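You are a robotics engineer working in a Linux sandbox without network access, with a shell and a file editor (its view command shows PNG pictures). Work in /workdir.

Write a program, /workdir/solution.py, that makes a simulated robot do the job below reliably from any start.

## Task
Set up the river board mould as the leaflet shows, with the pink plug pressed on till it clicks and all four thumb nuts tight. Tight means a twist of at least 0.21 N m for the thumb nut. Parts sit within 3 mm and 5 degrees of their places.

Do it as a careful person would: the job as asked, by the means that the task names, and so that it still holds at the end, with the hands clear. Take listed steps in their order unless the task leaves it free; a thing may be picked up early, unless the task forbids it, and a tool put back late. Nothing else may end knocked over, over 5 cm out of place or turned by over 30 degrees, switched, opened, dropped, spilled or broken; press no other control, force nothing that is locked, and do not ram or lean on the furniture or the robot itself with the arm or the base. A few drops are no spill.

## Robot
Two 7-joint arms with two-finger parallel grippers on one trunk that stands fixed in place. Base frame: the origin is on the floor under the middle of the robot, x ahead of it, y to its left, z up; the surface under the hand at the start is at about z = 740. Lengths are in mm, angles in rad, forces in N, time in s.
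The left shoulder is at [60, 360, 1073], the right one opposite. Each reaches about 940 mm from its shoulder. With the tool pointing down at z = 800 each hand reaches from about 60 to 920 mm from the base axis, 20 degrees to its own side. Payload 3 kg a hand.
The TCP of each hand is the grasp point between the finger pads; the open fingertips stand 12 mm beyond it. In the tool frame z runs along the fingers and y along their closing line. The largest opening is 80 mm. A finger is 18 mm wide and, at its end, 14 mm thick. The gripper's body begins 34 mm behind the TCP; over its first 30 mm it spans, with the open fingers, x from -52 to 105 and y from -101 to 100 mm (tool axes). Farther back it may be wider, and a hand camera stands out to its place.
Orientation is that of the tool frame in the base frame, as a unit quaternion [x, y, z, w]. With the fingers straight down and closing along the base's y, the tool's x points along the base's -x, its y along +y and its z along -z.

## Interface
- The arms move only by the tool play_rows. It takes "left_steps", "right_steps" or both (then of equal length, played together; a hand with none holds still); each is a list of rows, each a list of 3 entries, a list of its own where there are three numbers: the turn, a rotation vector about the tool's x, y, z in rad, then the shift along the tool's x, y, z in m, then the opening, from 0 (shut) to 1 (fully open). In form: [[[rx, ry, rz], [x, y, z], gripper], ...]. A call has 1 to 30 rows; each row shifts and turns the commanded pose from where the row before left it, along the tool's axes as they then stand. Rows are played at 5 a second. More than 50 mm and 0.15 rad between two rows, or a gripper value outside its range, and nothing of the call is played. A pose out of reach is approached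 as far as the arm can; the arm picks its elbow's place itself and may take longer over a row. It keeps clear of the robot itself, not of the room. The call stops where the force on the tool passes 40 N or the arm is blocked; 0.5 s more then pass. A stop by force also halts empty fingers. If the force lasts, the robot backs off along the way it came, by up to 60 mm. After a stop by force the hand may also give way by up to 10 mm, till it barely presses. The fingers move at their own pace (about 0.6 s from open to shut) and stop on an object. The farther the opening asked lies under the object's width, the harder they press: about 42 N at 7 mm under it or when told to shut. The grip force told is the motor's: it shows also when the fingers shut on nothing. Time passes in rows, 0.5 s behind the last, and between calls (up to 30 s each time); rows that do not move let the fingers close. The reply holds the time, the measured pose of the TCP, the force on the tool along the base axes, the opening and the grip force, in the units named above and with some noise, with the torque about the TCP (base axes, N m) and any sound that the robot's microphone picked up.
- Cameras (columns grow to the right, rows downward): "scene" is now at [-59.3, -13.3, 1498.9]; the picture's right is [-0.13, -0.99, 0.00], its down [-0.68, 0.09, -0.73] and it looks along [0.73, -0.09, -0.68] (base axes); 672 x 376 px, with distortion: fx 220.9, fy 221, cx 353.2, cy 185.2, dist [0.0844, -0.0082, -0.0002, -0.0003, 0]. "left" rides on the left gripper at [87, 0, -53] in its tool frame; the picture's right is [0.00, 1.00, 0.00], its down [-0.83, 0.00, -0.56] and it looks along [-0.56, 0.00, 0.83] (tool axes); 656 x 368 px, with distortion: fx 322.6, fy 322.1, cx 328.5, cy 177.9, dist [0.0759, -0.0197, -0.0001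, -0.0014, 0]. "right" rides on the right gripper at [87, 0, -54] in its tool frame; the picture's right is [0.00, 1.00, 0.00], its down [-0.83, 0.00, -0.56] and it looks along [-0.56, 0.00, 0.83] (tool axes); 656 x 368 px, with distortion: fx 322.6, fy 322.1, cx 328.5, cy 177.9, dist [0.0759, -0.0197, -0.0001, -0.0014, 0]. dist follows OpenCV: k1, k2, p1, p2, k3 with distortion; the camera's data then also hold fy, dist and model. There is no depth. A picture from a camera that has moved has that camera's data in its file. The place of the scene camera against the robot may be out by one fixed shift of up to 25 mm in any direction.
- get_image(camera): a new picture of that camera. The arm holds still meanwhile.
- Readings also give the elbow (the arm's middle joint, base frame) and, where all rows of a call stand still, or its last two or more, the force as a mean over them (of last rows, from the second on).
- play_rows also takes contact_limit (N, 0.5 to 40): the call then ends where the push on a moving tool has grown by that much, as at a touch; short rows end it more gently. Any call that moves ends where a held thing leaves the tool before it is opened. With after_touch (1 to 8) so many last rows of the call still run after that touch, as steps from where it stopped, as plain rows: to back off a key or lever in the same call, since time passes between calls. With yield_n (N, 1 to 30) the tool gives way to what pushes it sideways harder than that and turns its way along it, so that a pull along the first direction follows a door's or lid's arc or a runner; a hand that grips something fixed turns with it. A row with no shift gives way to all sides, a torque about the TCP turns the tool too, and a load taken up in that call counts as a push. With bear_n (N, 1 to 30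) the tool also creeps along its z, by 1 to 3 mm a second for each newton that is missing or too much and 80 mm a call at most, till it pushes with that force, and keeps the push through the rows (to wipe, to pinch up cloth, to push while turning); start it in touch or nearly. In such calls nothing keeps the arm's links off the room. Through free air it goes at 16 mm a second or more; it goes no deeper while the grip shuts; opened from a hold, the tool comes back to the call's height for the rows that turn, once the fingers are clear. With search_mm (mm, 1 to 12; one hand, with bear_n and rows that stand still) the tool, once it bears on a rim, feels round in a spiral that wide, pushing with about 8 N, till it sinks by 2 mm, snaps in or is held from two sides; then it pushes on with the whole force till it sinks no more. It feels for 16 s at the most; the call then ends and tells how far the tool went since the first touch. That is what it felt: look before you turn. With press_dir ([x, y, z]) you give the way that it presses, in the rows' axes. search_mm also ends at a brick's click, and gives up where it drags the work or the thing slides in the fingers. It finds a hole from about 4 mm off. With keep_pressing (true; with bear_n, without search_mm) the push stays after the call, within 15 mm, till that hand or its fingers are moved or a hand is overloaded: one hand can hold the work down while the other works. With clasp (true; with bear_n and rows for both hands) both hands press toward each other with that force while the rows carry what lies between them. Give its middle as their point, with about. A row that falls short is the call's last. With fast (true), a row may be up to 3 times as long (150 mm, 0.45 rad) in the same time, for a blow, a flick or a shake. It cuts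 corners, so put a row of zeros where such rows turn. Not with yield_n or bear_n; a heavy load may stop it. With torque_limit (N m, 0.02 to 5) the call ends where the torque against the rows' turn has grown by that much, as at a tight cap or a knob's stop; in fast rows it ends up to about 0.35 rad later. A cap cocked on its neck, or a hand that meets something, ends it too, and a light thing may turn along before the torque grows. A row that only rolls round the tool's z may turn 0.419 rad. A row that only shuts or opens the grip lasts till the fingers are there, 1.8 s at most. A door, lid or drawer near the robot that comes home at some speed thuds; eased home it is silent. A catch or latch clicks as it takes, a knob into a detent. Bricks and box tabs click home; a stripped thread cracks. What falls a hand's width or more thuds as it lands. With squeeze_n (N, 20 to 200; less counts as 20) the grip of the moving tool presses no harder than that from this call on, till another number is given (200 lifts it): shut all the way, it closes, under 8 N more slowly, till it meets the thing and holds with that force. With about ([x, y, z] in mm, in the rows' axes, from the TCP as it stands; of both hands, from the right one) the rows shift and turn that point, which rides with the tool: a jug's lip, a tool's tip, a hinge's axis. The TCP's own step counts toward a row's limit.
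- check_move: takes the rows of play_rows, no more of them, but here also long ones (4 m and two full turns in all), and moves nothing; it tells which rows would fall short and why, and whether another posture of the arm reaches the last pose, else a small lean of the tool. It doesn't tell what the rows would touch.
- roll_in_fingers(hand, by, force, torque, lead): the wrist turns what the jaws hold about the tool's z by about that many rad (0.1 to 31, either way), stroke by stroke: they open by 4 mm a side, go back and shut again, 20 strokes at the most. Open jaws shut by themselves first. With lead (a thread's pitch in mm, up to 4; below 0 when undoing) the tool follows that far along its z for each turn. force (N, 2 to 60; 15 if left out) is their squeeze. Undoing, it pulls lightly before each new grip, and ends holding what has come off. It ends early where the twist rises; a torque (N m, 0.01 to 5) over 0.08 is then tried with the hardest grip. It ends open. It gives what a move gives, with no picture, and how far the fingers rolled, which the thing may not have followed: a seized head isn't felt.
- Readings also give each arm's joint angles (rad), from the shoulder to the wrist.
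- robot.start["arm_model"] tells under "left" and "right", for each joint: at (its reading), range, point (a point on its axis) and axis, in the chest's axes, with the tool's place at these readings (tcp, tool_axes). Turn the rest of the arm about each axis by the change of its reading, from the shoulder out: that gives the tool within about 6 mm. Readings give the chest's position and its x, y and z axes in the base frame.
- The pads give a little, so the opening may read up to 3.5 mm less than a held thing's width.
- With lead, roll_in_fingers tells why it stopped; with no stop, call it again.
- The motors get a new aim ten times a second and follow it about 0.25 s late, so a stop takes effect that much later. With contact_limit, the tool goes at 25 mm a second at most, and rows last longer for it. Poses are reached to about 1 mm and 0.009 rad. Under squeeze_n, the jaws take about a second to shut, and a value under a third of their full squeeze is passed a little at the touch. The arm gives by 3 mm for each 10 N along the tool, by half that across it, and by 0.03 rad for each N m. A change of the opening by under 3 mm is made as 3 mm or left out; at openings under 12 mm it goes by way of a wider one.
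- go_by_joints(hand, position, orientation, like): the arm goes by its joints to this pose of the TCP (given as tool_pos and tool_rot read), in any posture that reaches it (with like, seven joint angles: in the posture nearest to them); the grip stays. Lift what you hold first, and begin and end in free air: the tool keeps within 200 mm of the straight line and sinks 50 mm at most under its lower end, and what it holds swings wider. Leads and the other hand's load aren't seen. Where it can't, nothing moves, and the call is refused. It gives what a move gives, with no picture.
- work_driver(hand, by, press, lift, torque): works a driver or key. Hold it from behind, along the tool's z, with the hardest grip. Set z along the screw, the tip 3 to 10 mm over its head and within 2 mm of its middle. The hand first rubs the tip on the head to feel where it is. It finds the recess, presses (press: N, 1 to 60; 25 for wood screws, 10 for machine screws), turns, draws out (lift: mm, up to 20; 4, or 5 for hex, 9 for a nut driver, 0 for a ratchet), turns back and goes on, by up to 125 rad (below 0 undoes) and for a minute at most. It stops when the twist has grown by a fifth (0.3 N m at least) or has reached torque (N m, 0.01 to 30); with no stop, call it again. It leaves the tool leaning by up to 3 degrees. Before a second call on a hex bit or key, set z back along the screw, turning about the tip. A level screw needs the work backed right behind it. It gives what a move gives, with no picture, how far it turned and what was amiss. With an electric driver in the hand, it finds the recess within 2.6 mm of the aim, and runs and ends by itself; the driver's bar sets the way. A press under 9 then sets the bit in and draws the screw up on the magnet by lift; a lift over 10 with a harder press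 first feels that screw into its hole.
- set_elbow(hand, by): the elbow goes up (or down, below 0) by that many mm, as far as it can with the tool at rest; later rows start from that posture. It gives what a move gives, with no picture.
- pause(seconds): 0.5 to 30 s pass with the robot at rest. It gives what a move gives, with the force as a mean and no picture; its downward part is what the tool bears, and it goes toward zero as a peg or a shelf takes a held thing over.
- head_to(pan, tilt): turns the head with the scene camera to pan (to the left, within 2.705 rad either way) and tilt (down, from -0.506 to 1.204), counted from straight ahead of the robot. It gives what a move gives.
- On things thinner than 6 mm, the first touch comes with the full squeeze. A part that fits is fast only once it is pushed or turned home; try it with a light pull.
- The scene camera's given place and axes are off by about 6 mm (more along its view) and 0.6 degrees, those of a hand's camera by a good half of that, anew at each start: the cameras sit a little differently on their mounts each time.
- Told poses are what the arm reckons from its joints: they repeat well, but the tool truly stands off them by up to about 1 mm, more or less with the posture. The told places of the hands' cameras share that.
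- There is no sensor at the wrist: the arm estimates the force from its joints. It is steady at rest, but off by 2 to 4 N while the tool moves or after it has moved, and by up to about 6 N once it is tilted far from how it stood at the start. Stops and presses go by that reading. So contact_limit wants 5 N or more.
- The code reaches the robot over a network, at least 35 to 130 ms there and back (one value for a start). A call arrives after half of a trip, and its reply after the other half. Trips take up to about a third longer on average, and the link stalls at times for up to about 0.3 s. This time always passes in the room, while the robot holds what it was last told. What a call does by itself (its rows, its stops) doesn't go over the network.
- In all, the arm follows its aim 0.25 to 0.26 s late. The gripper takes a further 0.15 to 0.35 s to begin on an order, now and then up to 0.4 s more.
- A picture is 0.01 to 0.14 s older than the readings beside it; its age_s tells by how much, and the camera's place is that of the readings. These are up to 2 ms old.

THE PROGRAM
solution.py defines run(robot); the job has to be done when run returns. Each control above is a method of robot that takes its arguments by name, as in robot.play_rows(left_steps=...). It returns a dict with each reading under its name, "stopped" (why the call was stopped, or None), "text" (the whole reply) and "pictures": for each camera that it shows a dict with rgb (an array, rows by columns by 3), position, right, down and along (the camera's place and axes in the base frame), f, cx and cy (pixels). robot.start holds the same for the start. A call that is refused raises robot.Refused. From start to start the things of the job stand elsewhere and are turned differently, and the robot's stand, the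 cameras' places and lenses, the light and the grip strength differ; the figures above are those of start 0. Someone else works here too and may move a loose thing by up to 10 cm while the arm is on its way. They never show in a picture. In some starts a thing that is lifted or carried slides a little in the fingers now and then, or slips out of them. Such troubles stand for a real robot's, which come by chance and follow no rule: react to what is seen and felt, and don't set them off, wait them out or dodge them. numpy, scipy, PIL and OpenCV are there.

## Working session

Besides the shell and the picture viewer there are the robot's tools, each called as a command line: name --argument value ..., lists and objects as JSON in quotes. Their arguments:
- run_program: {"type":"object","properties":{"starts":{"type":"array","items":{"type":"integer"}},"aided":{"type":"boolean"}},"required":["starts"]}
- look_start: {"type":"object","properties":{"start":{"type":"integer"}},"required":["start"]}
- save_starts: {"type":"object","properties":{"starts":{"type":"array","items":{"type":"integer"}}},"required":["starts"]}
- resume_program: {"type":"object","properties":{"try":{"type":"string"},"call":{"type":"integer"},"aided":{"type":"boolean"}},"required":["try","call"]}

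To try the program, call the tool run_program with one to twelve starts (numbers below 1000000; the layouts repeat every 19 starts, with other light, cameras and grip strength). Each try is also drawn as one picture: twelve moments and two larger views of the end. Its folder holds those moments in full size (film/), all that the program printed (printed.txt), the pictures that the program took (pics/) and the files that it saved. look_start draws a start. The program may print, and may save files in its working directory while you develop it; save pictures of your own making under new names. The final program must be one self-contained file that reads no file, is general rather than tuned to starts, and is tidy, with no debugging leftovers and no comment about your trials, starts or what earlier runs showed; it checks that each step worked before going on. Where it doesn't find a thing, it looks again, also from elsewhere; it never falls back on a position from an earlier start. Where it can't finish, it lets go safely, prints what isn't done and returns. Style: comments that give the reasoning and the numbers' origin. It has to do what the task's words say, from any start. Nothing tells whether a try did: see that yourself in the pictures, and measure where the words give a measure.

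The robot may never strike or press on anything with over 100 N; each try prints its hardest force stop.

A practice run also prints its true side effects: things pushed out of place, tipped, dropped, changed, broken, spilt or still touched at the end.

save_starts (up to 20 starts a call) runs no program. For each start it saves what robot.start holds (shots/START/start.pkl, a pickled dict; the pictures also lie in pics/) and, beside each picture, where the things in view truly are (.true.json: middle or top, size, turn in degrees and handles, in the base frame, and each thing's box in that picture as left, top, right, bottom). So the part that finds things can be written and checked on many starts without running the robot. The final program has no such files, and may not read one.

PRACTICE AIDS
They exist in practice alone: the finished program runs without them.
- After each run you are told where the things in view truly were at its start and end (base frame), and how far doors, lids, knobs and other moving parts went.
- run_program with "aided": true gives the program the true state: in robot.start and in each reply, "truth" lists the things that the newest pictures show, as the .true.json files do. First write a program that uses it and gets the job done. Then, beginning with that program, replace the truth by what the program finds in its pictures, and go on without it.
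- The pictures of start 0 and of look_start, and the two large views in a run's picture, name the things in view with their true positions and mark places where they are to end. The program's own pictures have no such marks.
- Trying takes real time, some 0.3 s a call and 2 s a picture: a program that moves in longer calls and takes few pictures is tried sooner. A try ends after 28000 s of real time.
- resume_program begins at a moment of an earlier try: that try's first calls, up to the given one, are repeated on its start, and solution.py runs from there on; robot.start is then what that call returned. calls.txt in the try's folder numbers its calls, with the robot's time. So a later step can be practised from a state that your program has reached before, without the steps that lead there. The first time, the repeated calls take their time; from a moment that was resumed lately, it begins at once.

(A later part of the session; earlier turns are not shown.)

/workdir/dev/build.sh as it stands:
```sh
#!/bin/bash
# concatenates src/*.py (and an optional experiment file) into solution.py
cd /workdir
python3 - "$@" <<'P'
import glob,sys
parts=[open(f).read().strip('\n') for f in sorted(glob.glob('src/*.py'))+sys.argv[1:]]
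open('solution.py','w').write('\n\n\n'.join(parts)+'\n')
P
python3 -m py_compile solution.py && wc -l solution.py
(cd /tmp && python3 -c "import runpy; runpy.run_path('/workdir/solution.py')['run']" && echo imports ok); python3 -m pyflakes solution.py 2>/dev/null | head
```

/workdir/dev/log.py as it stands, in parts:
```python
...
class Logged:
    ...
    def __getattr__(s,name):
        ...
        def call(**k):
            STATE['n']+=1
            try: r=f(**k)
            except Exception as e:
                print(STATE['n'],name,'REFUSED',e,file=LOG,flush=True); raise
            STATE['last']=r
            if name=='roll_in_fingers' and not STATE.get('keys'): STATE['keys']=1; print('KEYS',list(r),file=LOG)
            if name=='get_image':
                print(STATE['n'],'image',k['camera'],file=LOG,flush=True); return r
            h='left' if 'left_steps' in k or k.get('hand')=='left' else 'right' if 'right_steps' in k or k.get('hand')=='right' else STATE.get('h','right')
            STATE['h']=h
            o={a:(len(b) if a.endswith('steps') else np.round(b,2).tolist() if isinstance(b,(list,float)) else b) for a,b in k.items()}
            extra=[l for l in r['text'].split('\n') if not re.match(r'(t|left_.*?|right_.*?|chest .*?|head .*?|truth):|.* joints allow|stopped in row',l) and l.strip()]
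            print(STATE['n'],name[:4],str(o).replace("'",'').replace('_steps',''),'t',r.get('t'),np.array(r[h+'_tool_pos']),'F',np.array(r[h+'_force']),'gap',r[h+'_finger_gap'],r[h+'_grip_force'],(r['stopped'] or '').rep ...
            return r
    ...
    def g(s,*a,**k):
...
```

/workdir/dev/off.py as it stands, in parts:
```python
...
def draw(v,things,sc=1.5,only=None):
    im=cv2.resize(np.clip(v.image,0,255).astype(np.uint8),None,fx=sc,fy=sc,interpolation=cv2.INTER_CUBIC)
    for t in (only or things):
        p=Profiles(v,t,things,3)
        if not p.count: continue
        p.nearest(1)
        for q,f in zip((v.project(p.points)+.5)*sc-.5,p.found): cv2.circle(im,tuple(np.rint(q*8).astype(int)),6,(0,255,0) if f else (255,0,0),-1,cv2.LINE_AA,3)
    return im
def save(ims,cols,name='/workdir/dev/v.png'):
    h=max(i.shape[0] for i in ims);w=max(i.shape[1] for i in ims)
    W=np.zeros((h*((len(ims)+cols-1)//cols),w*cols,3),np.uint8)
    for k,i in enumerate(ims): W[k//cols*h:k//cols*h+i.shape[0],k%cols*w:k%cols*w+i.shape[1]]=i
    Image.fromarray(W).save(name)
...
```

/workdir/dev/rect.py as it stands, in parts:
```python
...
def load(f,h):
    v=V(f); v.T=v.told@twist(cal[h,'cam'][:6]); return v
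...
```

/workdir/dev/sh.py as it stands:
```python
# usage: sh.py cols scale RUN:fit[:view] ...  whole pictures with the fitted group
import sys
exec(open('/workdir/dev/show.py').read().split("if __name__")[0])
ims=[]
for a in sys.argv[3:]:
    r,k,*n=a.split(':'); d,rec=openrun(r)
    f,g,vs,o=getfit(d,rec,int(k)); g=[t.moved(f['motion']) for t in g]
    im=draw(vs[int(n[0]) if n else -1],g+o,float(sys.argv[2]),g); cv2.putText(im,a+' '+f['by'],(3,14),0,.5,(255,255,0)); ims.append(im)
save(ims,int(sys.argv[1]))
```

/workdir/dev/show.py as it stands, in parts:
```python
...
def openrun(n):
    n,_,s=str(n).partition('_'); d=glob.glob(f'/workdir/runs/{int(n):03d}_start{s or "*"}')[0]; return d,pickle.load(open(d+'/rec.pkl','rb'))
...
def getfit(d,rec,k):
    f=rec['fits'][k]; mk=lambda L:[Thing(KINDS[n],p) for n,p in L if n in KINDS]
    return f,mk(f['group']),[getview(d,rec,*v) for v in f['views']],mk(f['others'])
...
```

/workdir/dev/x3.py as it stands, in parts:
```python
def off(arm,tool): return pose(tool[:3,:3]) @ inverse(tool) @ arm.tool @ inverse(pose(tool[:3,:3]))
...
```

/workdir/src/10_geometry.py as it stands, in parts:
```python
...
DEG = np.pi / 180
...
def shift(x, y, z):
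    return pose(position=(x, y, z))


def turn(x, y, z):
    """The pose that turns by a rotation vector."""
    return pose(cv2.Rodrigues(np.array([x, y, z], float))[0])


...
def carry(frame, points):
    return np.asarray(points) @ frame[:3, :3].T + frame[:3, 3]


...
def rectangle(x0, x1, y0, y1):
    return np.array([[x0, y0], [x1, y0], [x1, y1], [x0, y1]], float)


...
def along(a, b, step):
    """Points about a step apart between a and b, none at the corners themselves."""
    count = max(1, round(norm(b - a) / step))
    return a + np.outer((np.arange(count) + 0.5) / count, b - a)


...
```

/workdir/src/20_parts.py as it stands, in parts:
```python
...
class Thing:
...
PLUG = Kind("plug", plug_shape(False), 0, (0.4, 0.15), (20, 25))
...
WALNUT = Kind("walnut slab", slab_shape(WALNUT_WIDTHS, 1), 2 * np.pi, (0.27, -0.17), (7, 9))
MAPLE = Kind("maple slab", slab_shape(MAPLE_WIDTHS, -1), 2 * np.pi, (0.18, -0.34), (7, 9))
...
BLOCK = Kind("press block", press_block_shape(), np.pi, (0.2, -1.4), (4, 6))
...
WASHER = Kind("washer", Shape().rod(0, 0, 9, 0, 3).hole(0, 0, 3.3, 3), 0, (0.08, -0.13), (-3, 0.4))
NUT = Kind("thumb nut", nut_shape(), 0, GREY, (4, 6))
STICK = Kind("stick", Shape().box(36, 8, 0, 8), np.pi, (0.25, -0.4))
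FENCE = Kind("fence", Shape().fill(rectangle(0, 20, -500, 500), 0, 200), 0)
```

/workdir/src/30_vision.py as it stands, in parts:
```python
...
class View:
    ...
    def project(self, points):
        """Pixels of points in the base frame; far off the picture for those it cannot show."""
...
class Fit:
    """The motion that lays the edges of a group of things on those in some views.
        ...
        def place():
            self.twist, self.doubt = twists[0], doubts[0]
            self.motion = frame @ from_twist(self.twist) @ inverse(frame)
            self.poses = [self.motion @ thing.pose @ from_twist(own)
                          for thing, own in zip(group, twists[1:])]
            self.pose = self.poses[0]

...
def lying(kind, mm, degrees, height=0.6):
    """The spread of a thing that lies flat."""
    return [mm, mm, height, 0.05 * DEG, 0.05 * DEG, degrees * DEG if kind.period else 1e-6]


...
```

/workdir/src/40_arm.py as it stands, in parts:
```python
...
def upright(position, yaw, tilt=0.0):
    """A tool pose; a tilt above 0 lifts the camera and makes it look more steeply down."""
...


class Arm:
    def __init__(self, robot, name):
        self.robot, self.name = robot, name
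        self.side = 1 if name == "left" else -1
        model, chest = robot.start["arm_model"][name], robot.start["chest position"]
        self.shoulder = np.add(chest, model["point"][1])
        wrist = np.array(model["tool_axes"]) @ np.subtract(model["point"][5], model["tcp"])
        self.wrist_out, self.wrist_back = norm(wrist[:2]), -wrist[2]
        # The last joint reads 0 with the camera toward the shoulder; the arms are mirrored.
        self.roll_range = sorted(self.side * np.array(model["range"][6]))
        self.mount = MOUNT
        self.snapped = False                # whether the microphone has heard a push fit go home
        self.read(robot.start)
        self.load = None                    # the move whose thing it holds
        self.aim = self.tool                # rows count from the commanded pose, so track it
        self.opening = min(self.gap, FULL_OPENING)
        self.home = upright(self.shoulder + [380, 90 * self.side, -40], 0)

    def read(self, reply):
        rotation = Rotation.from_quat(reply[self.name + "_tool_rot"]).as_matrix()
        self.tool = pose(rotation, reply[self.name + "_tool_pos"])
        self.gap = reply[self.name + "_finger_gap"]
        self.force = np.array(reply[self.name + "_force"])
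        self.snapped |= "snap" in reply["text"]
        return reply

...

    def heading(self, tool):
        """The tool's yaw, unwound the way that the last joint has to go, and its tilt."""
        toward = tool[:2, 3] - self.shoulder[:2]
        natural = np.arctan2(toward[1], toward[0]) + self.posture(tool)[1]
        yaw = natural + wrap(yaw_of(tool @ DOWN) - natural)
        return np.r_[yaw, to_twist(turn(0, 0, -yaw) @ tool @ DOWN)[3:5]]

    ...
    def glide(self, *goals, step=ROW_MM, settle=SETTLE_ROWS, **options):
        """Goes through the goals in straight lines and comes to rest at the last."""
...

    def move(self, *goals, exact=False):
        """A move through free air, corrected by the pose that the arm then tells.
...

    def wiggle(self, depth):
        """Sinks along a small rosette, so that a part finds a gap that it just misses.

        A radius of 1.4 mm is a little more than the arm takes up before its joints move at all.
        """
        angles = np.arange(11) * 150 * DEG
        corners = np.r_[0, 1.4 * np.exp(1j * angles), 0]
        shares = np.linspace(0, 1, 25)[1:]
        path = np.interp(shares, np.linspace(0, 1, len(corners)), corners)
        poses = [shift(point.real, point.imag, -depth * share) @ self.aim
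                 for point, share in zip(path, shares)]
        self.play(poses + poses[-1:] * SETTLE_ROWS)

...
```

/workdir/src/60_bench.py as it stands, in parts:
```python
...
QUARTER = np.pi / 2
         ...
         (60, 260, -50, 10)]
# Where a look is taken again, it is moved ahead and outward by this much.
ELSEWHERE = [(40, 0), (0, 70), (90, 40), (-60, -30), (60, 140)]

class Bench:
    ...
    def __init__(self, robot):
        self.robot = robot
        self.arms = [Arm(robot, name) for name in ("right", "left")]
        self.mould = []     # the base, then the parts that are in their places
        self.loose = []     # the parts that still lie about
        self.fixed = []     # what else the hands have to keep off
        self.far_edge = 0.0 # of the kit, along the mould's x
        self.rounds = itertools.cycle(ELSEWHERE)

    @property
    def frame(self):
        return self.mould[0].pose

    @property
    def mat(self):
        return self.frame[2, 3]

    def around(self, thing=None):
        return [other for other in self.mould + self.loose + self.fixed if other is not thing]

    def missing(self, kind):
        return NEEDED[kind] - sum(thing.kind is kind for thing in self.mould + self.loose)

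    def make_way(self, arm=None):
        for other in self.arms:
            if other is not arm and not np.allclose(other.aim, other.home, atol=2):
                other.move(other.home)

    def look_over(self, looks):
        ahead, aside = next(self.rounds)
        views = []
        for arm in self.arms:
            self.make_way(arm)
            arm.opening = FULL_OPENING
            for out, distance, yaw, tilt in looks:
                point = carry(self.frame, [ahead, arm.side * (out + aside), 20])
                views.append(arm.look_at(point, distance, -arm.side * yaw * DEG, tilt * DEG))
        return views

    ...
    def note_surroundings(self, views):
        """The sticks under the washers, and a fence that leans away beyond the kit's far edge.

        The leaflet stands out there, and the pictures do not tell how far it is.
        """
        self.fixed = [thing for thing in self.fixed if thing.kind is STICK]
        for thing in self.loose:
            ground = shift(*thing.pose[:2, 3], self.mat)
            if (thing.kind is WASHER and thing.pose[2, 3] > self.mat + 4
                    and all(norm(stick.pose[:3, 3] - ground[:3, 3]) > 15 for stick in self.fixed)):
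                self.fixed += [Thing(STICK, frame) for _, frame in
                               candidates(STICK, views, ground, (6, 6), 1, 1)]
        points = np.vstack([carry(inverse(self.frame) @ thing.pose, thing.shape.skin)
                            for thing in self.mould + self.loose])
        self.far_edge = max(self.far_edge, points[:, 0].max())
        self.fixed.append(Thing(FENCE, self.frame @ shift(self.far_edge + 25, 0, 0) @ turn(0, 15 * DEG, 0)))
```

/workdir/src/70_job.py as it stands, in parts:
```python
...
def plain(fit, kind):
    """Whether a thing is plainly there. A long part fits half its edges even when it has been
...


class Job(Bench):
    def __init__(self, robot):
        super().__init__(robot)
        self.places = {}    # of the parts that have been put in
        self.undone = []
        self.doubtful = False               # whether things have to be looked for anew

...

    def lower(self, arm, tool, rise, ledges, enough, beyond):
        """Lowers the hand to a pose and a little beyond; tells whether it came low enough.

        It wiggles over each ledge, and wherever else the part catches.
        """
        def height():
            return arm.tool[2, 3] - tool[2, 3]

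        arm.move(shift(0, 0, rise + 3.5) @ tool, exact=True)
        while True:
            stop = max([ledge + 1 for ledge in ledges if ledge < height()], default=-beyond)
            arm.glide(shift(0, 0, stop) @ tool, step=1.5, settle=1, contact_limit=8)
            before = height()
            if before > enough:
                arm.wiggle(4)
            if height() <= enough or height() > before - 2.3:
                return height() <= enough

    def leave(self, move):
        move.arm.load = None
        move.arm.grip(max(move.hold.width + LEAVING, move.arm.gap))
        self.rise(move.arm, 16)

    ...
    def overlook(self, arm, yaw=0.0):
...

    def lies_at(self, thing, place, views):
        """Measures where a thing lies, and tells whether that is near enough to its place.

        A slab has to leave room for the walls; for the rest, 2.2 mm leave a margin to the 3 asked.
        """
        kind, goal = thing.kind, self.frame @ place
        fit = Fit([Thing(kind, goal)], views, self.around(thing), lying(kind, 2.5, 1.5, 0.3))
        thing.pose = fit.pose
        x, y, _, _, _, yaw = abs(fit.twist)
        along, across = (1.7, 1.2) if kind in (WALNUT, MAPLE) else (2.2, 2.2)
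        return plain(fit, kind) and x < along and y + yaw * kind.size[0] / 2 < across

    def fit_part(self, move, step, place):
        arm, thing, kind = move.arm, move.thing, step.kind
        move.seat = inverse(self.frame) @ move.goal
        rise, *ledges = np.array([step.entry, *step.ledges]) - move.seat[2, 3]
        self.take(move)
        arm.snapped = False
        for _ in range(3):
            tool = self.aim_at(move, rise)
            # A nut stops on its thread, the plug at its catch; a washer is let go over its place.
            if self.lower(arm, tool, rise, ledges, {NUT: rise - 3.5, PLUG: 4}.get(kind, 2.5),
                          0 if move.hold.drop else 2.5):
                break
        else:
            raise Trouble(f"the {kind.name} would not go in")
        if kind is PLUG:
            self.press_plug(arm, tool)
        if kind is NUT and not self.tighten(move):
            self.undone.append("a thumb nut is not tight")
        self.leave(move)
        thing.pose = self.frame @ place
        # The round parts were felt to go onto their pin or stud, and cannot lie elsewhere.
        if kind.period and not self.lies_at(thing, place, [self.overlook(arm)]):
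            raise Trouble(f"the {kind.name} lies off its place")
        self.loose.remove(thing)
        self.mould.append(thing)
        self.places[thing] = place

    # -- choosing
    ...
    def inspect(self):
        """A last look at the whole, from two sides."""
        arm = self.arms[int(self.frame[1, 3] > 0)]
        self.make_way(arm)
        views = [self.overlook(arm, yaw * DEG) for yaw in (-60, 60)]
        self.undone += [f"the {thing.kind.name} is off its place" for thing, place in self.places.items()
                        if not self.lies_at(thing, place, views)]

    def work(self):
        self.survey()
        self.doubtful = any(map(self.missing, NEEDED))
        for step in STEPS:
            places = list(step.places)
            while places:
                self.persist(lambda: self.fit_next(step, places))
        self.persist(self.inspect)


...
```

```bash
cd /workdir; f=runs/015_start21/log.txt; sed -n 262,354p $f | grep "fit " | awk '{printf "%s:%s ",$2,$3}'; echo; ls runs/015_start21/pics | grep "^54\|^55\|^00" | grep png | tr '\n' ' '; python3 - <<'P'
from PIL import Image
import glob
fs=['runs/015_start21/pics/000_scene.png']+sorted(glob.glob('runs/015_start21/film/*'))[-3:-2]
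print(fs)
ims=[Image.open(f).convert('RGB') for f in fs]
W=Image.new('RGB',(sum(i.width for i in ims),max(i.height for i in ims)));x=0
for i in ims: W.paste(i,(x,0));x+=i.width
W.save('dev/v.png'); print(W.size)
P
```

```text
60:take 61:take 62:<genexpr> 63:<genexpr> 64:<genexpr> 65:<genexpr> 66:find_mould 67:<genexpr> 68:<genexpr> 69:find_mould 70:<genexpr> 71:<genexpr> 72:find_mould 73:<genexpr> 74:<genexpr> 75:find_mould 76:<genexpr> 77:<genexpr> 78:find_mould 79:<genexpr> 80:<genexpr> 81:find_mould 
000_left.png 000_right.png 000_scene.png 004_right.png 007_right.png 009_right.png 545_left.png 547_left.png 551_left.png ['runs/015_start21/pics/000_scene.png', 'runs/015_start21/film/09_1219s.png']
(1312, 400)
```

View /workdir/dev/v.png

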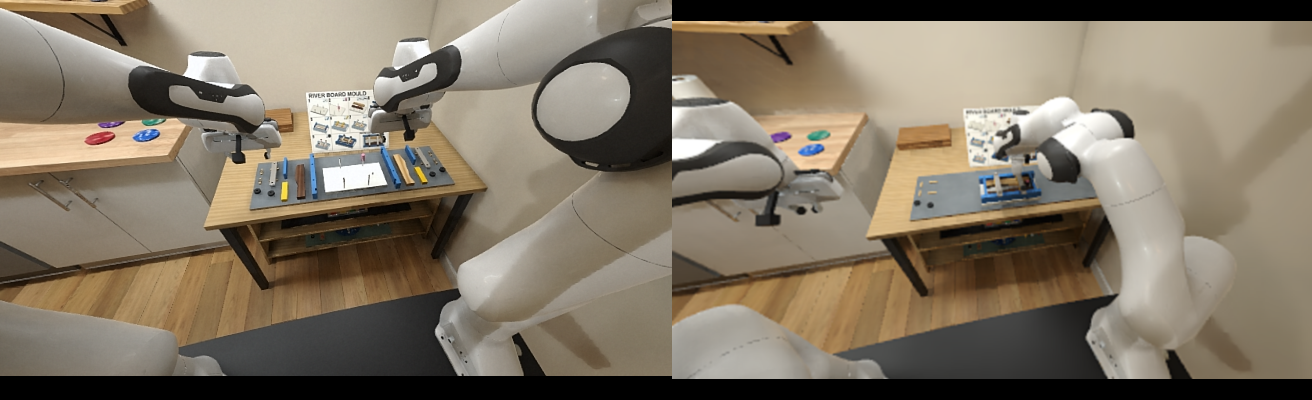

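```bash
cd /workdir; sed -n '499,501p' runs/015_start21/calls.txt; cat > solution.py <<'P'
import numpy as np
from scipy.spatial.transform import Rotation as R
def show(r,tag):
    print(tag,'|',' | '.join(l for l in r['text'].split('\n') if not l.startswith(('right_t','right_f','right_g','chest','head','left_f','left_g','left_tool_rot')))[:700])
def run(robot):
    r=robot.start; show(r,'start')
    def go(r):
        M=R.from_quat(r['left_tool_rot']).as_matrix(); d=M.T@(np.array([636,-98,887.])-r['left_tool_pos'])/3000
        return [[[0,0,0],d.tolist(),0]]*3
    print(robot.check_move(left_steps=go(r))['text'][:500])
    r=robot.play_rows(left_steps=go(r)); show(r,'go')
    r=robot.set_elbow(hand='left',by=300); show(r,'elbow')
    r=robot.play_rows(left_steps=go(r)); show(r,'go')
    r=robot.set_elbow(hand='right',by=300); show(r,'elbow')
P
python3 - <<'P'
import json,numpy as np,cv2,pickle
p=json.load(open('/workdir/runs/015_start21/pics/000_scene.json'))
def at(u,v,z):
    K=np.array([[p['f'],0,p['cx']],[0,p['fy'],p['cy']],[0,0,1]]); x,y=cv2.undistortPoints(np.array([[[u,v]]],float),K,np.array(p['dist']))[0,0]
    d=x*np.array(p['right'])+y*np.array(p['down'])+np.array(p['along']); o=np.array(p['position']); return (o+d*(z-o[2])/d[2]).round()
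print('table corner',at(486,189,750),'left',at(204,226,750),'wall foot',at(444,258,0),at(457,279,0),'mat',at(454,184,752))
m=pickle.load(open('/workdir/shots/2/start.pkl','rb'))['arm_model']['left']; print(np.round(m['range'],2).tolist())
P
```

```text
499 1272.6 s get_image
500 1275.7 s play_rows
501 1276.4 s play_rows
table corner [ 542. -730.  750.] left [562. 441. 750.] wall foot [ 597. -781.    0.] [ 451. -794.    0.] mat [ 594. -609.  752.]
[[-2.86, 2.86], [-1.73, 1.73], [-2.86, 2.86], [0.1, 3.04], [-2.86, 2.86], [-0.58, 3.12], [-3.65, 2.08]]
```

resume_program --try "015_start21" --call 500

```text
start 21: the program ran to its end; ended at 1279 s after 5 calls; force stops 0; side effects: rm nut0 is still touched; picture: runs/016_start21/film.png
truly, at the start (base frame, mm): mould base middle [703.0, -154.0, 792.0], turned -91.0 degrees; long wall middle [750.0, 31.0, 770.0], turned 179.0 degrees; end wall middle [821.0, 160.0, 770.0], turned -91.0 degrees; walnut slab middle [725.0, 94.0, 762.0], turned -1.0 degrees; press block middle [671.0, 161.0, 760.0], turned -91.0 degrees; clamp bar middle [797.0, 215.0, 765.0], turned -91.0 degrees; long wall middle [746.0, -340.0, 770.0], turned -1.0 degrees; end wall middle [815.0, -470.0, 770.0], turned -91.0 degrees; maple slab middle [721.0, -404.0, 762.0], turned 179.0 degrees; press block middle [665.0, -469.0, 760.0], turned -91.0 degrees; clamp bar middle [790.0, -525.0, 765.0], turned -91.0 degrees; thick washer middle [762.0, 273.0, 761.0], turned -91.0 degrees; thick washer middle [827.0, 273.0, 761.0], turned -91.0 degrees; thick washer middle [754.0, -583.0, 761.0], turned -91.0 degrees; thick washer middle [819.0, -583.0, 761.0], turned -91.0 degrees; thumb nut middle [669.0, 218.0, 760.0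], turned -1.0 degrees
truly, at the end (base frame, mm): mould base middle [702.0, -155.0, 792.0], turned -91.0 degrees; long wall middle [635.0, -154.0, 790.0], turned -91.0 degrees; end wall middle [704.0, -39.0, 790.0], turned -91.0 degrees; walnut slab middle [667.0, -155.0, 782.0], turned -91.0 degrees; press block middle [700.0, -209.0, 800.0], turned -90.0 degrees; clamp bar middle [703.0, -99.0, 813.0], turned -91.0 degrees; long wall middle [770.0, -156.0, 790.0], turned 89.0 degrees; end wall middle [701.0, -270.0, 790.0], turned -91.0 degrees; maple slab middle [737.0, -155.0, 782.0], turned 89.0 degrees; press block middle [703.0, -99.0, 800.0], turned -91.0 degrees; clamp bar middle [700.0, -209.0, 813.0], turned -91.0 degrees; thick washer middle [636.0, -99.0, 819.0], turned -136.0 degrees; thick washer middle [634.0, -208.0, 819.0], turned -135.0 degrees; thick washer middle [769.0, -100.0, 819.0], turned -56.0 degrees; thick washer middle [768.0, -210.0, 819.0], turned -59.0 degrees; thumb nut middle [641.0, -40.0, 878.0], turned -26.0 degrees
start | t: 1275.7 | left_tool_pos: [641.1, -40.5, 887.1] | left_joint angles: [2.857, -1.515, -1.581, 1.473, -1.524, 1.55, 0.482] | left_elbow: [385.8, 369.0, 1089.9] | left hand out of reach, approached as far as the arm can: row 12 (row 12: joint 1 at its end (1 is at the shoulder); short by 8.0 mm and 0.017 rad) | right_joint angles: [-0.201, -0.438, -0.03, 2.621, -0.016, 0.958, -0.218] | right_elbow: [2.2, -351.0, 1394.2] | left joints allow a turn about the tool's z of: [4.014, -1.571]
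left hand would fall short: row 1, 2, 3 (row 1: joint 1 at its end (1 is at the shoulder); short by 19.0 mm and 0.0 rad; another posture of the arm reaches the last pose)
go | t: 1276.4 | left_tool_pos: [641.2, -40.5, 886.8] | left_joint angles: [2.857, -1.513, -1.583, 1.475, -1.524, 1.55, 0.482] | left_elbow: [385.8, 369.0, 1089.9] | left hand out of reach, approached as far as the arm can: row 1 (row 1: joint 1 at its end (1 is at the shoulder); short by 19.0 mm and 0.0 rad) | right_joint angles: [-0.201, -0.438, -0.03, 2.621, -0.016, 0.958, -0.22] | right_elbow: [2.2, -351.0, 1394.2] | left joints allow a turn about the tool's z of: [4.014, -1.571]
elbow | t: 1277.3 | left_tool_pos: [641.1, -40.6, 886.9] | left_joint angles: [2.857, -1.492, -1.602, 1.475, -1.501, 1.531, 0.48] | left_elbow: [385.9, 369.1, 1095.0] | left hand out of reach, approached as far as the arm can: row 1 | right_joint angles: [-0.201, -0.438, -0.03, 2.621, -0.016, 0.958, -0.22] | right_elbow: [2.2, -351.0, 1394.2]
go | t: 1278.1 | left_tool_pos: [641.1, -40.5, 886.8] | left_joint angles: [2.857, -1.492, -1.602, 1.475, -1.501, 1.531, 0.482] | left_elbow: [385.9, 369.1, 1095.0] | left hand out of reach, approached as far as the arm can: row 1 (row 1: joint 1 at its end (1 is at the shoulder); short by 19.0 mm and 0.0 rad) | right_joint angles: [-0.201, -0.438, -0.03, 2.621, -0.016, 0.958, -0.22] | right_elbow: [2.2, -351.0, 1394.2] | left joints allow a turn about the tool's z of: [4.014, -1.571]
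elbow | t: 1278.9 | left_tool_pos: [641.1, -40.5, 886.8] | left_joint angles: [2.857, -1.492, -1.602, 1.475, -1.501, 1.531, 0.482] | left_elbow: [385.9, 369.1, 1095.0] | right_joint angles: [-0.201, -0.438, -0.03, 2.621, -0.016, 0.958, -0.22] | right_elbow: [2.2, -351.0, 1394.2] | right hand out of reach, approached as far as the arm can: row 1
```

```bash
cd /workdir
python3 dev/sh.py 2 1.0 015_start21:69 015_start21:75 015_start21:80 015_start21:81; sed -n '296,304p;329,333p' runs/015_start21/log.txt | sed 's/  */ /g; s/ +- .*//' | cut -c1-130
```

```text
183 play {left: 9, contact_limit: 8} t 380.5 [699.3 -38.3 827.1] F [0.4 0.2 0.8] gap 11.0 39.1 
184 play {left: 26} t 386.3 [699.5 -38.7 822.8] F [ 0.6 -0.1 0. ] gap 11.0 38.7 
# wiggle at 75.1 moved [ 0.2 -0.4 -4.3] F [ 0.6 -0.1 0. ]
185 play {left: 14, contact_limit: 8} t 389.5 [699.7 -39.2 809.6] F [ 0.6 -0.1 2.8] gap 11.0 38.9 stopped in row 13 (left hand): T
186 play {left: 26} t 395.2 [699.9 -38.7 809. ] F [0.5 0. 7.5] gap 11.0 39.1 
# wiggle at 57.6 moved [ 0.2 0.5 -0.6] F [0.5 0. 7.5]
# lowered False rise 36.0 [ 0.41 -0.1 3.3 -0.1 -1.05 -0.14]
187 play {left: 8} t 397.4 [663.7 -38.4 886.7] F [0.2 0.5 0. ] gap 11.0 39.6 
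188 image left
# lowered False rise 36.0 [ 1.61 -0.58 3.03 -0.1 -1.08 -0.11]
202 play {left: 8} t 431.9 [665. -37.5 887.4] F [1.2 0.1 1.5] gap 11.0 39.5 
203 image left
 fit 76 <genexpr> end wall 1 sup 0.80 n 64 [ 0.01 0.02 0.04 0.03 -0.02 -0.03]
 fit 77 <genexpr> end wall 1 sup 0.87 n 64 [ 0.02 0.08 1.09 0.11 -0.54 -0.15]Traceback (most recent call last):
  File "/workdir/dev/sh.py", line 6, in <module>
    r,k,*n=a.split(':'); d,rec=openrun(r)
                               ~~~~~~~^^^
  File "<string>", line 5, in openrun
IndexError: list index out of range
```

View /workdir/dev/v.png

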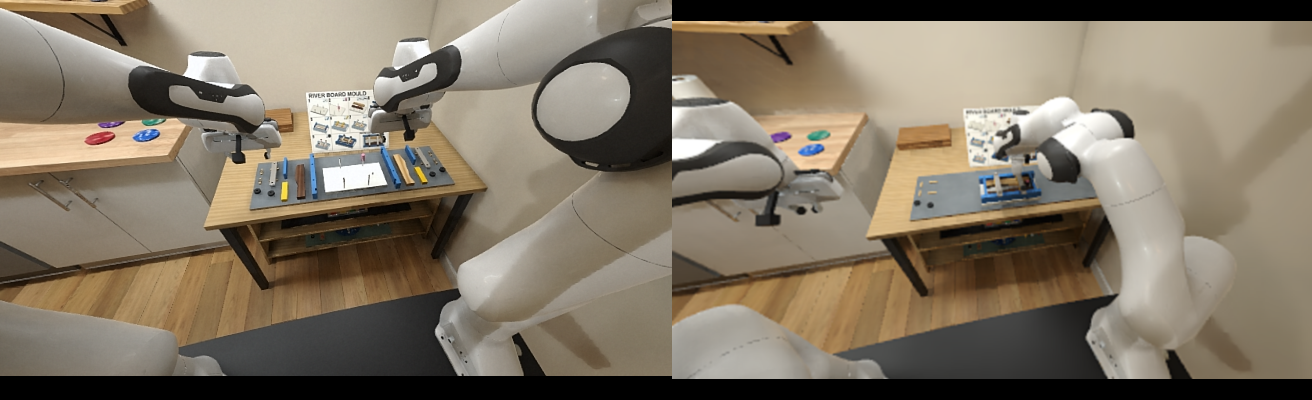

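```bash
cd /workdir; sed -n 4,6p dev/show.py | cut -c1-200; python3 dev/sh.py 2 1.0 15_21:69 15_21:75 15_21:80 15_21:81 && echo ok
```

```text
def openrun(n):
    n,_,s=str(n).partition('_'); d=glob.glob(f'/workdir/runs/{int(n):03d}_start{s or "*"}')[0]; return d,pickle.load(open(d+'/rec.pkl','rb'))
class FakeArm: pass
ok
```

View /workdir/dev/v.png

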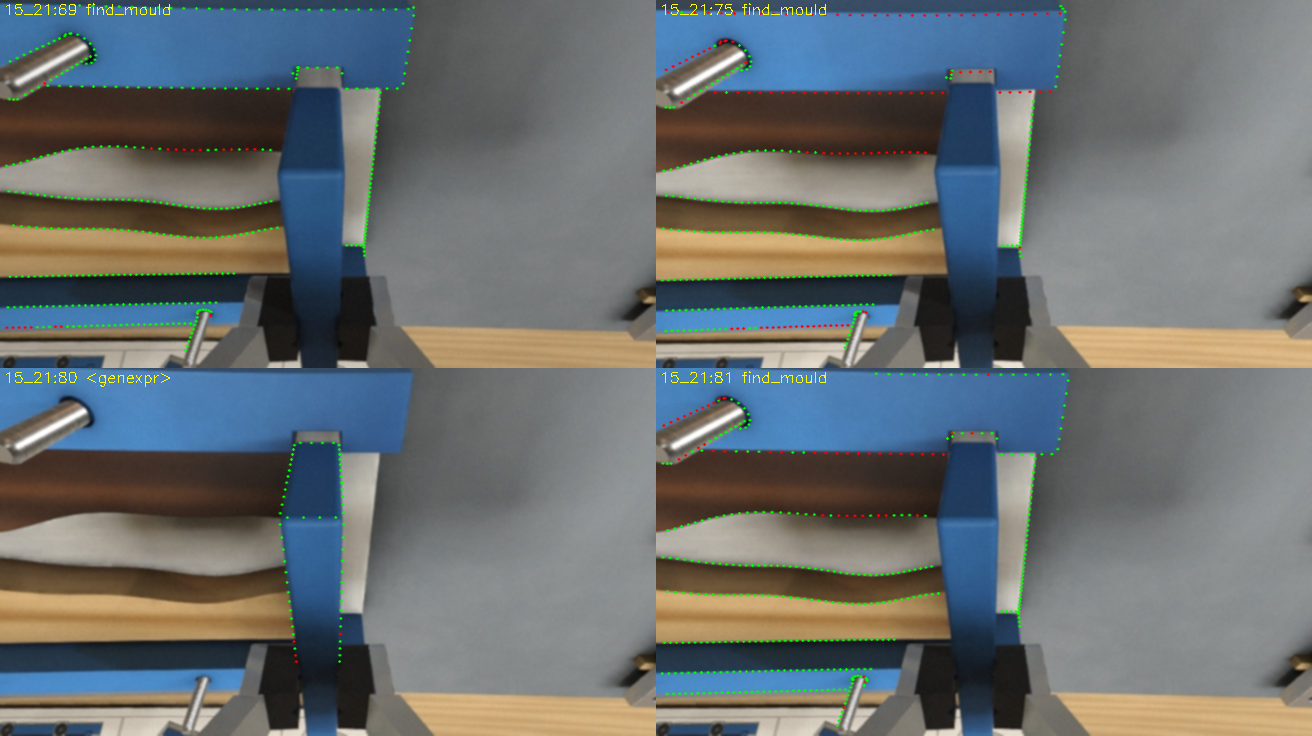

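```bash
cd /workdir; cat > dev/st.py <<'P'
import re,sys,glob,numpy as np
np.set_printoptions(precision=2,suppress=True,linewidth=200)
num=lambda s:np.array(re.findall(r'-?\d+\.?\d*',s),float)
R={}
for f in sum([glob.glob(f'/workdir/runs/{a}*/log.txt') for a in sys.argv[1:]],[]):
    for l in open(f):
        if l.startswith('# ====') and 'STAGE' not in l: kind=l[7:l.index('[')].strip(); arm='L' if ' left ' in l else 'R'; place=num(l.split('->')[1])[:2]; low=None
        if l.startswith('# lowered True'): low=num(l[l.index('['):]); R.setdefault((kind,arm),[]).append([low,None])
        if l.startswith('# checked') and low is not None and kind in l:
            c=num(l[l.index('['):]); yaw=-1 if 'slab' in kind or (kind=='long wall' and place[0]<0) else 1 if kind=='long wall' else 0
            R[(kind,arm)][-1][1]=np.array([-yaw*c[1],yaw*c[0],c[5]] if yaw else c[[0,1,5]]); low=None
for k,v in sorted(R.items()):
    a=np.array([x[0][[0,1,2,5]] for x in v]); d=np.array([x[1]-x[0][[0,1,5]] for x in v if x[1] is not None])
    print(k,len(v),'joints',a.mean(0),a.std(0),*(['unexplained',d.mean(0),d.std(0)] if len(d) else []))
P
python3 dev/st.py 015; grep -h -B7 "TROUBLE fit_part the press block" runs/015_start19/log.txt | sed 's/  */ /g; s/ +- .*//' | cut -c1-110 | head -3;  grep "^# held" runs/015*/log.txt | awk '{a=$(NF-1);b=$NF; m=(a>b?a:b); print m}' | sort -n | head -12 | tr '\n' ' '; grep -h "fit .* find_mould" runs/015*/log.txt | awk '{print $8}' | sort -n | head -12 | tr '\n' ' '
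```

```text
('clamp bar', 'L') 3 joints [ 0.13  0.08  0.43 -0.03] [0.5  0.31 0.15 0.06] unexplained [0.12 0.15 0.01] [0.13 0.26 0.06]
('clamp bar', 'R') 3 joints [ 0.45 -0.22  0.44 -0.06] [0.49 0.21 0.03 0.11] unexplained [-0.13 -0.33  0.17] [0.55 0.08 0.24]
('end wall', 'L') 3 joints [-0.03 -0.18  0.22  0.01] [0.67 0.25 0.15 0.28] unexplained [ 0.26 -0.18  0.2 ] [0.48 0.33 0.17]
('end wall', 'R') 3 joints [ 0.7   0.2   0.56 -0.08] [0.37 0.54 0.35 0.18] unexplained [ 0.6  -0.73  0.16] [0.3  0.45 0.13]
('long wall', 'L') 2 joints [ 0.62 -0.48  0.71  0.  ] [0.14 0.22 0.17 0.02] unexplained [0.01 0.24 0.07] [0.05 0.21 0.12]
('long wall', 'R') 4 joints [ 0.5  -0.21  0.7  -0.03] [0.1  0.34 0.26 0.07] unexplained [ 0.21 -0.06  0.03] [0.06 0.2  0.08]
('maple slab', 'R') 5 joints [ 0.59  0.18  0.55 -0.15] [0.34 0.16 0.18 0.07] unexplained [ 0.2  -0.04  0.08] [0.38 0.09 0.08]
('plug', 'R') 3 joints [0.43 0.22 1.4  0.04] [0.21 0.3  0.15 0.03]
('press block', 'L') 2 joints [-0.01  0.28  0.16  0.05] [0.64 0.59 0.07 0.28] unexplained [-0.36 -1.4   0.23] [0.28 0.46 0.04]
('press block', 'R') 5 joints [0.5  0.47 0.28 0.11] [0.68 0.16 0.12 0.17] unexplained [-0.17  0.    0.1 ] [0.31 0.23 0.07]
('thumb nut', 'L') 3 joints [ 0.6  -0.31  6.17 -0.16] [0.38 0.3  0.19 0.17] unexplained [-0.61  0.46  0.25] [0. 0. 0.]
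('thumb nut', 'R') 7 joints [0.69 0.16 6.18 0.01] [0.36 0.32 0.42 0.09] unexplained [-0.33 -0.36  0.06] [0. 0. 0.]
('walnut slab', 'L') 3 joints [ 0.64 -0.61  0.9   0.09] [0.19 0.23 0.16 0.16] unexplained [-0.12 -0.72  0.24] [0.41 0.11 0.12]
('walnut slab', 'R') 1 joints [ 0.44  0.12  1.43 -0.18] [0. 0. 0. 0.] unexplained [ 0.34  1.11 -0.02] [0. 0. 0.]
('washer', 'L') 6 joints [-0.07  0.16 -0.25 -0.03] [0.26 0.33 0.34 0.15]
('washer', 'R') 6 joints [0.02 0.05 0.15 0.05] [0.41 0.17 0.3  0.1 ]
259 play {left: 3} t 534.9 [705.2 -58.4 807.4] F [-0.3 0.1 0.6] gap 30.2 0.0 
260 play {left: 8} t 537.0 [705.2 -57.6 886. ] F [-0.6 -0.3 -1.2] gap 30.2 0.1 
261 play {left: 5} t 538.6 [ 649.8 -116.8 948.7] F [-0.5 1.2 0.7] gap 30.2 0.0 
0.78 0.83 0.84 0.84 0.84 0.85 0.85 0.85 0.85 0.85 0.85 0.86 0.46 0.47 0.48 0.51 0.52 0.53 0.54 0.72 0.77 0.79 0.81 0.81 
```

```bash
cd /workdir; grep "fit .* lies_at press" runs/015_start34/log.txt | sed 's/  */ /g' | cut -c1-150; k=$(grep "fit .* lies_at press" runs/015_start34/log.txt | tail -1 | awk '{print $2}'); cat > dev/z2.py <<'P'
import sys
exec(open('/workdir/dev/show.py').read().split("if __name__")[0])
sc,half=float(sys.argv[1]),int(sys.argv[2]); ims=[]
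for a in sys.argv[3:]:
    r,k=a.split(':'); d,rec=openrun(r); f,g,vs,o=getfit(d,rec,int(k))
    for v in vs:
        c=np.clip(v.project(carry(g[0].pose,[0,0,8])),half,v.size-half).astype(int)
        im=draw(v,g+o,sc,g); x0,y0=((c-half)*sc).astype(int); n=int(2*half*sc); ims.append(im[y0:y0+n,x0:x0+n].copy())
save(ims,len(ims))
P
python3 dev/z2.py 3 95 15_34:$k
```

```text
 fit 117 lies_at press block 1 sup 0.84 n 88 [ 0.41 0.72 -0.01 -0. 0. -0.04] +- [0.19 0.11 0.29 0.05 0.05 0.12] 0.0s
 fit 129 lies_at press block 1 sup 0.95 n 88 [-0.73 -0.07 0.07 0. -0. -0.04] +- [0.37 0.12 0.28 0.05 0.05 0.16] 0.0s
 fit 247 lies_at press block 1 sup 0.89 n 47 [ 0.8 0.82 -0. -0. 0. 0.58] +- [0.19 0.22 0.28 0.05 0.05 0.29] 0.1s
 fit 248 lies_at press block 1 sup 0.67 n 18 [-0.57 4.33 -0.01 -0. 0. 1.15] +- [0.23 1.15 0.3 0.05 0.05 1.08] 0.1s
```

View /workdir/dev/v.png

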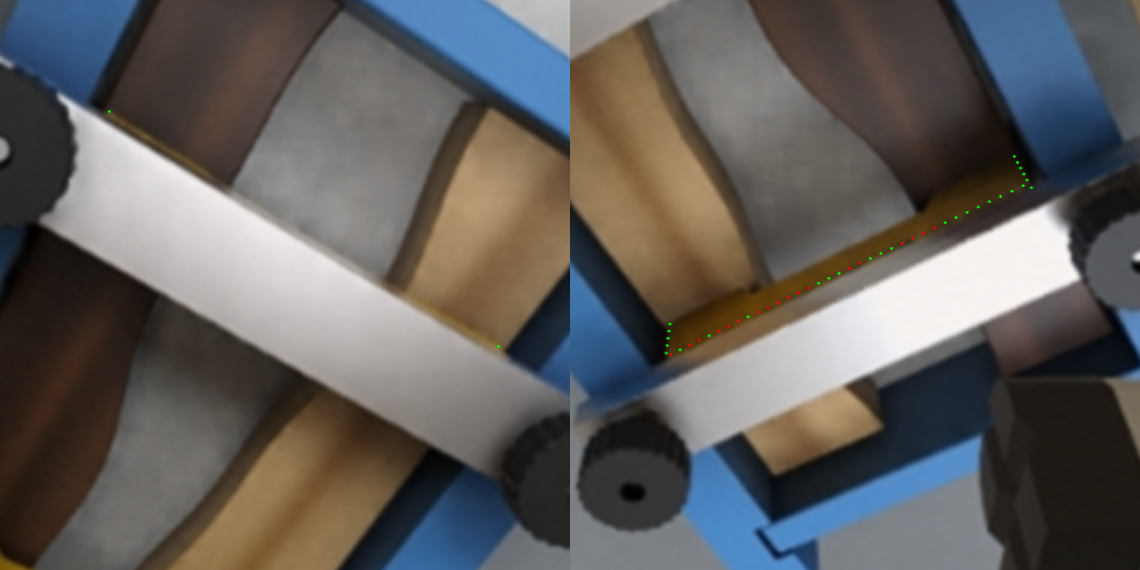

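```bash
cd /workdir; python3 - <<'P'
def sub(f,a,b):
    s=open(f).read(); assert s.count(a)==1,(f,a); open(f,'w').write(s.replace(a,b))
A,B,J='src/40_arm.py','src/60_bench.py','src/70_job.py'
sub(A,'''        self.home = upright(self.shoulder + [380, 90 * self.side, -40], 0)
''','''        self.home = upright(self.shoulder + [380, 90 * self.side, -40], 0)
        self.first_joints = self.joints
''')
sub(A,'''        self.force = np.array(reply[self.name + "_force"])
''','''        self.force = np.array(reply[self.name + "_force"])
        self.joints = list(reply[self.name + "_joint angles"])
''')
sub(A,'''    def heading(self, tool):''','''    @property
    def drift(self):
        """The upper arm's twist: 0 with the elbow straight up. It grows over many moves, till the
        elbow sticks out sideways or a joint comes to its end."""
        return abs(self.joints[2])

    def heading(self, tool):''')
sub(A,'''    def wiggle(self, depth):''','''    def go_home(self):
        """Goes out of the way, and there takes up the posture that it had at first."""
        if not np.allclose(self.aim, self.home, atol=3):
            self.move(self.home)
        if self.drift > 0.3:
            self.read(self.robot.go_by_joints(
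                hand=self.name, position=self.home[:3, 3].tolist(), like=self.first_joints,
                orientation=Rotation.from_matrix(self.home[:3, :3]).as_quat().tolist()))
            self.aim = self.tool

    def wiggle(self, depth):''')
sub(B,'''        for other in self.arms:
            if other is not arm and not np.allclose(other.aim, other.home, atol=2):
                other.move(other.home)
''','''        """Readies one arm for work, with the other out of its way."""
        for other in self.arms:
            if other is not arm or arm.drift > 0.7:
                other.go_home()
''')
sub(B,'''# Where a look is taken again, it is moved ahead and outward by this much.
ELSEWHERE = [(40, 0), (0, 70), (90, 40), (-60, -30), (60, 140)]''','''# From one round of looks to the next they are moved ahead, outward and turned by this much.
# None takes the hand far beyond the kit, since the bench stands in a corner of the room.
ELSEWHERE = [(40, 0, 0), (0, 20, -25), (60, -40, 20), (-50, -20, -10)]''')
sub(B,'ahead, aside = next(self.rounds)','ahead, aside, turned = next(self.rounds)')
sub(B,'-arm.side * yaw * DEG, tilt','-arm.side * (yaw + turned) * DEG, tilt')
sub(B,'''        self.far_edge = 0.0 # of the kit, along the mould's x
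''','''        self.fences = None  # how far a hand may go ahead, left and right, in the mould's frame
''')
s=open(B).read(); a=s.index('        self.far_edge = max(')
s=s[:a]+'''        reach = np.array([points[:, 0].max(), points[:, 1].max(), -points[:, 1].min()])
        self.fences = np.maximum(reach + [25, 45, 45],
                                 reach + [25, 100, 100] if self.fences is None else self.fences)
        for distance, yaw, lean in zip(self.fences, (0, QUARTER, -QUARTER), (15 * DEG, 0, 0)):
            self.fixed.append(Thing(FENCE, self.frame @ turn(0, 0, yaw) @ shift(distance, 0, 0)
                                    @ turn(0, lean, 0)))
'''
s=s.replace('''The sticks under the washers, and a fence that leans away beyond the kit's far edge.

        The leaflet stands out there, and the pictures do not tell how far it is.''','''The sticks under the washers, and fences round the kit.

        The leaflet leans behind it and a wall may be beside it, and the pictures do not tell how
        far off. A hand is half as wide as 200 mm; it has to turn to a part that lies farther out.''')
open(B,'w').write(s)
sub('src/20_parts.py','rectangle(0, 20, -500, 500), 0, 200)','rectangle(0, 20, -600, 600), 0, 200)')
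s=open(J).read()
a=s.index('    def lower('); b=s.index('    def leave(')
s=s[:a]+'''    def lower(self, arm, tool, rise, ledges, enough):
        """Lowers the hand to a pose, and tells whether it came low enough.

        It wiggles over each ledge, and wherever else the part catches. It does not press the part
        on its seat, since the arm would give outward and drag it along. Only a part that stops
        just short is pressed: it may touch with one end, and then rights itself in the fingers.
        """
        def height():
            return arm.tool[2, 3] - tool[2, 3]

        arm.move(shift(0, 0, rise + 3.5) @ tool, exact=True)
        while True:
            stop = max([ledge + 1 for ledge in ledges if ledge < height()], default=0)
            arm.glide(shift(0, 0, stop) @ tool, step=1.5, settle=1, contact_limit=8)
            before = height()
            if before > enough:
                arm.wiggle(4)
            if height() <= enough or height() > before - 2.3:
                break
        if enough < height() < 6:
            arm.glide(shift(0, 0, -5) @ tool, step=1, contact_limit=14)
        return height() <= enough

'''+s[b:]
a=s.index('    def lies_at('); b=s.index('    def fit_part(')
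s=s[:a]+'''    def lies_at(self, thing, place, view):
        """Measures where a thing has come to lie, and tells whether that is near enough to its place.

        What sits on studs or in grooves only has to be there. The others may be off by so much
        along and, at their ends, across: a slab has to leave room for the walls, and a block keep
        half of its 3 mm for the bar, which shifts it a little.
        """
        kind = thing.kind
        limits = {WALNUT: (1.7, 1.2), MAPLE: (1.7, 1.2), BLOCK: (1.5, 1.5)}.get(kind)
        spread = lying(kind, 2.5, 1.5, 0.3) if limits else lying(kind, 0.6, 0.4, 0.3)
        fit = Fit([Thing(kind, self.frame @ place)], [view], self.around(thing), spread)
        thing.pose = fit.pose
        x, y, _, _, _, yaw = abs(fit.twist)
        return plain(fit, kind) and (not limits or all(np.less((x, y + yaw * kind.size[0] / 2), limits)))

'''+s[b:]
s=s.replace('''{NUT: rise - 3.5, PLUG: 4}.get(kind, 2.5),
                          0 if move.hold.drop else 2.5):''','''{NUT: rise - 3.5, PLUG: 4}.get(kind, 2.5)):''')
s=s.replace('[self.overlook(arm)]):','self.overlook(arm)):').replace('''        self.places[thing] = place
''','').replace('''        self.places = {}    # of the parts that have been put in
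''','')
a=s.index('        self.undone += [f"the {thing.kind.name} is off'); b=s.index('    def work(')
s=s[:a]+'''        for thing in self.mould[1:]:
            fit = Fit([thing], views, self.around(), lying(thing.kind, 0.8, 0.4, 0.3))
            if thing.kind not in (BLOCK, WASHER) and not plain(fit, thing.kind):    # those are hidden
                self.undone.append(f"the {thing.kind.name} is no longer in its place")

'''+s[b:]
open(J,'w').write(s)
sub('dev/log.py',"""'gap',r[h+'_finger_gap']""","""'J',np.round(r[h+'_joint angles'][:3],1),'REACH' if 'out of reach' in r['text'] else '','gap',r[h+'_finger_gap']""")
P
dev/build.sh dev/log.py dev/x3.py; cat > dev/dg.sh <<'P'
#!/bin/bash
# short digest of runs: dev/dg.sh 017
for d in /workdir/runs/$1*; do f=$d/log.txt; echo "$(basename $d): go_by $(grep -c '^[0-9]* go_b' $f) reach $(grep -c REACH $f) maxJ3 $(grep -o 'J \[[^]]*\]' $f | tr -d 'J[]' | awk '{a=$3<0?-$3:$3; if(a>m)m=a} END{print m}') tight $(grep -c 'tight True' $f) $(grep -c 'heard.*thud' $f) thuds"
grep -n "^# \(TROUBLE\|lowered F\|checked F\|tight F\)\|REFUSED\|Error\|left the tool" $f | sed 's/  */ /g; s/F \[.*stopped in/../; s/; the commanded pose is now the measured one//' | cut -c1-140; done
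P
chmod +x dev/dg.sh
```

```text
1541 solution.py
imports ok
```

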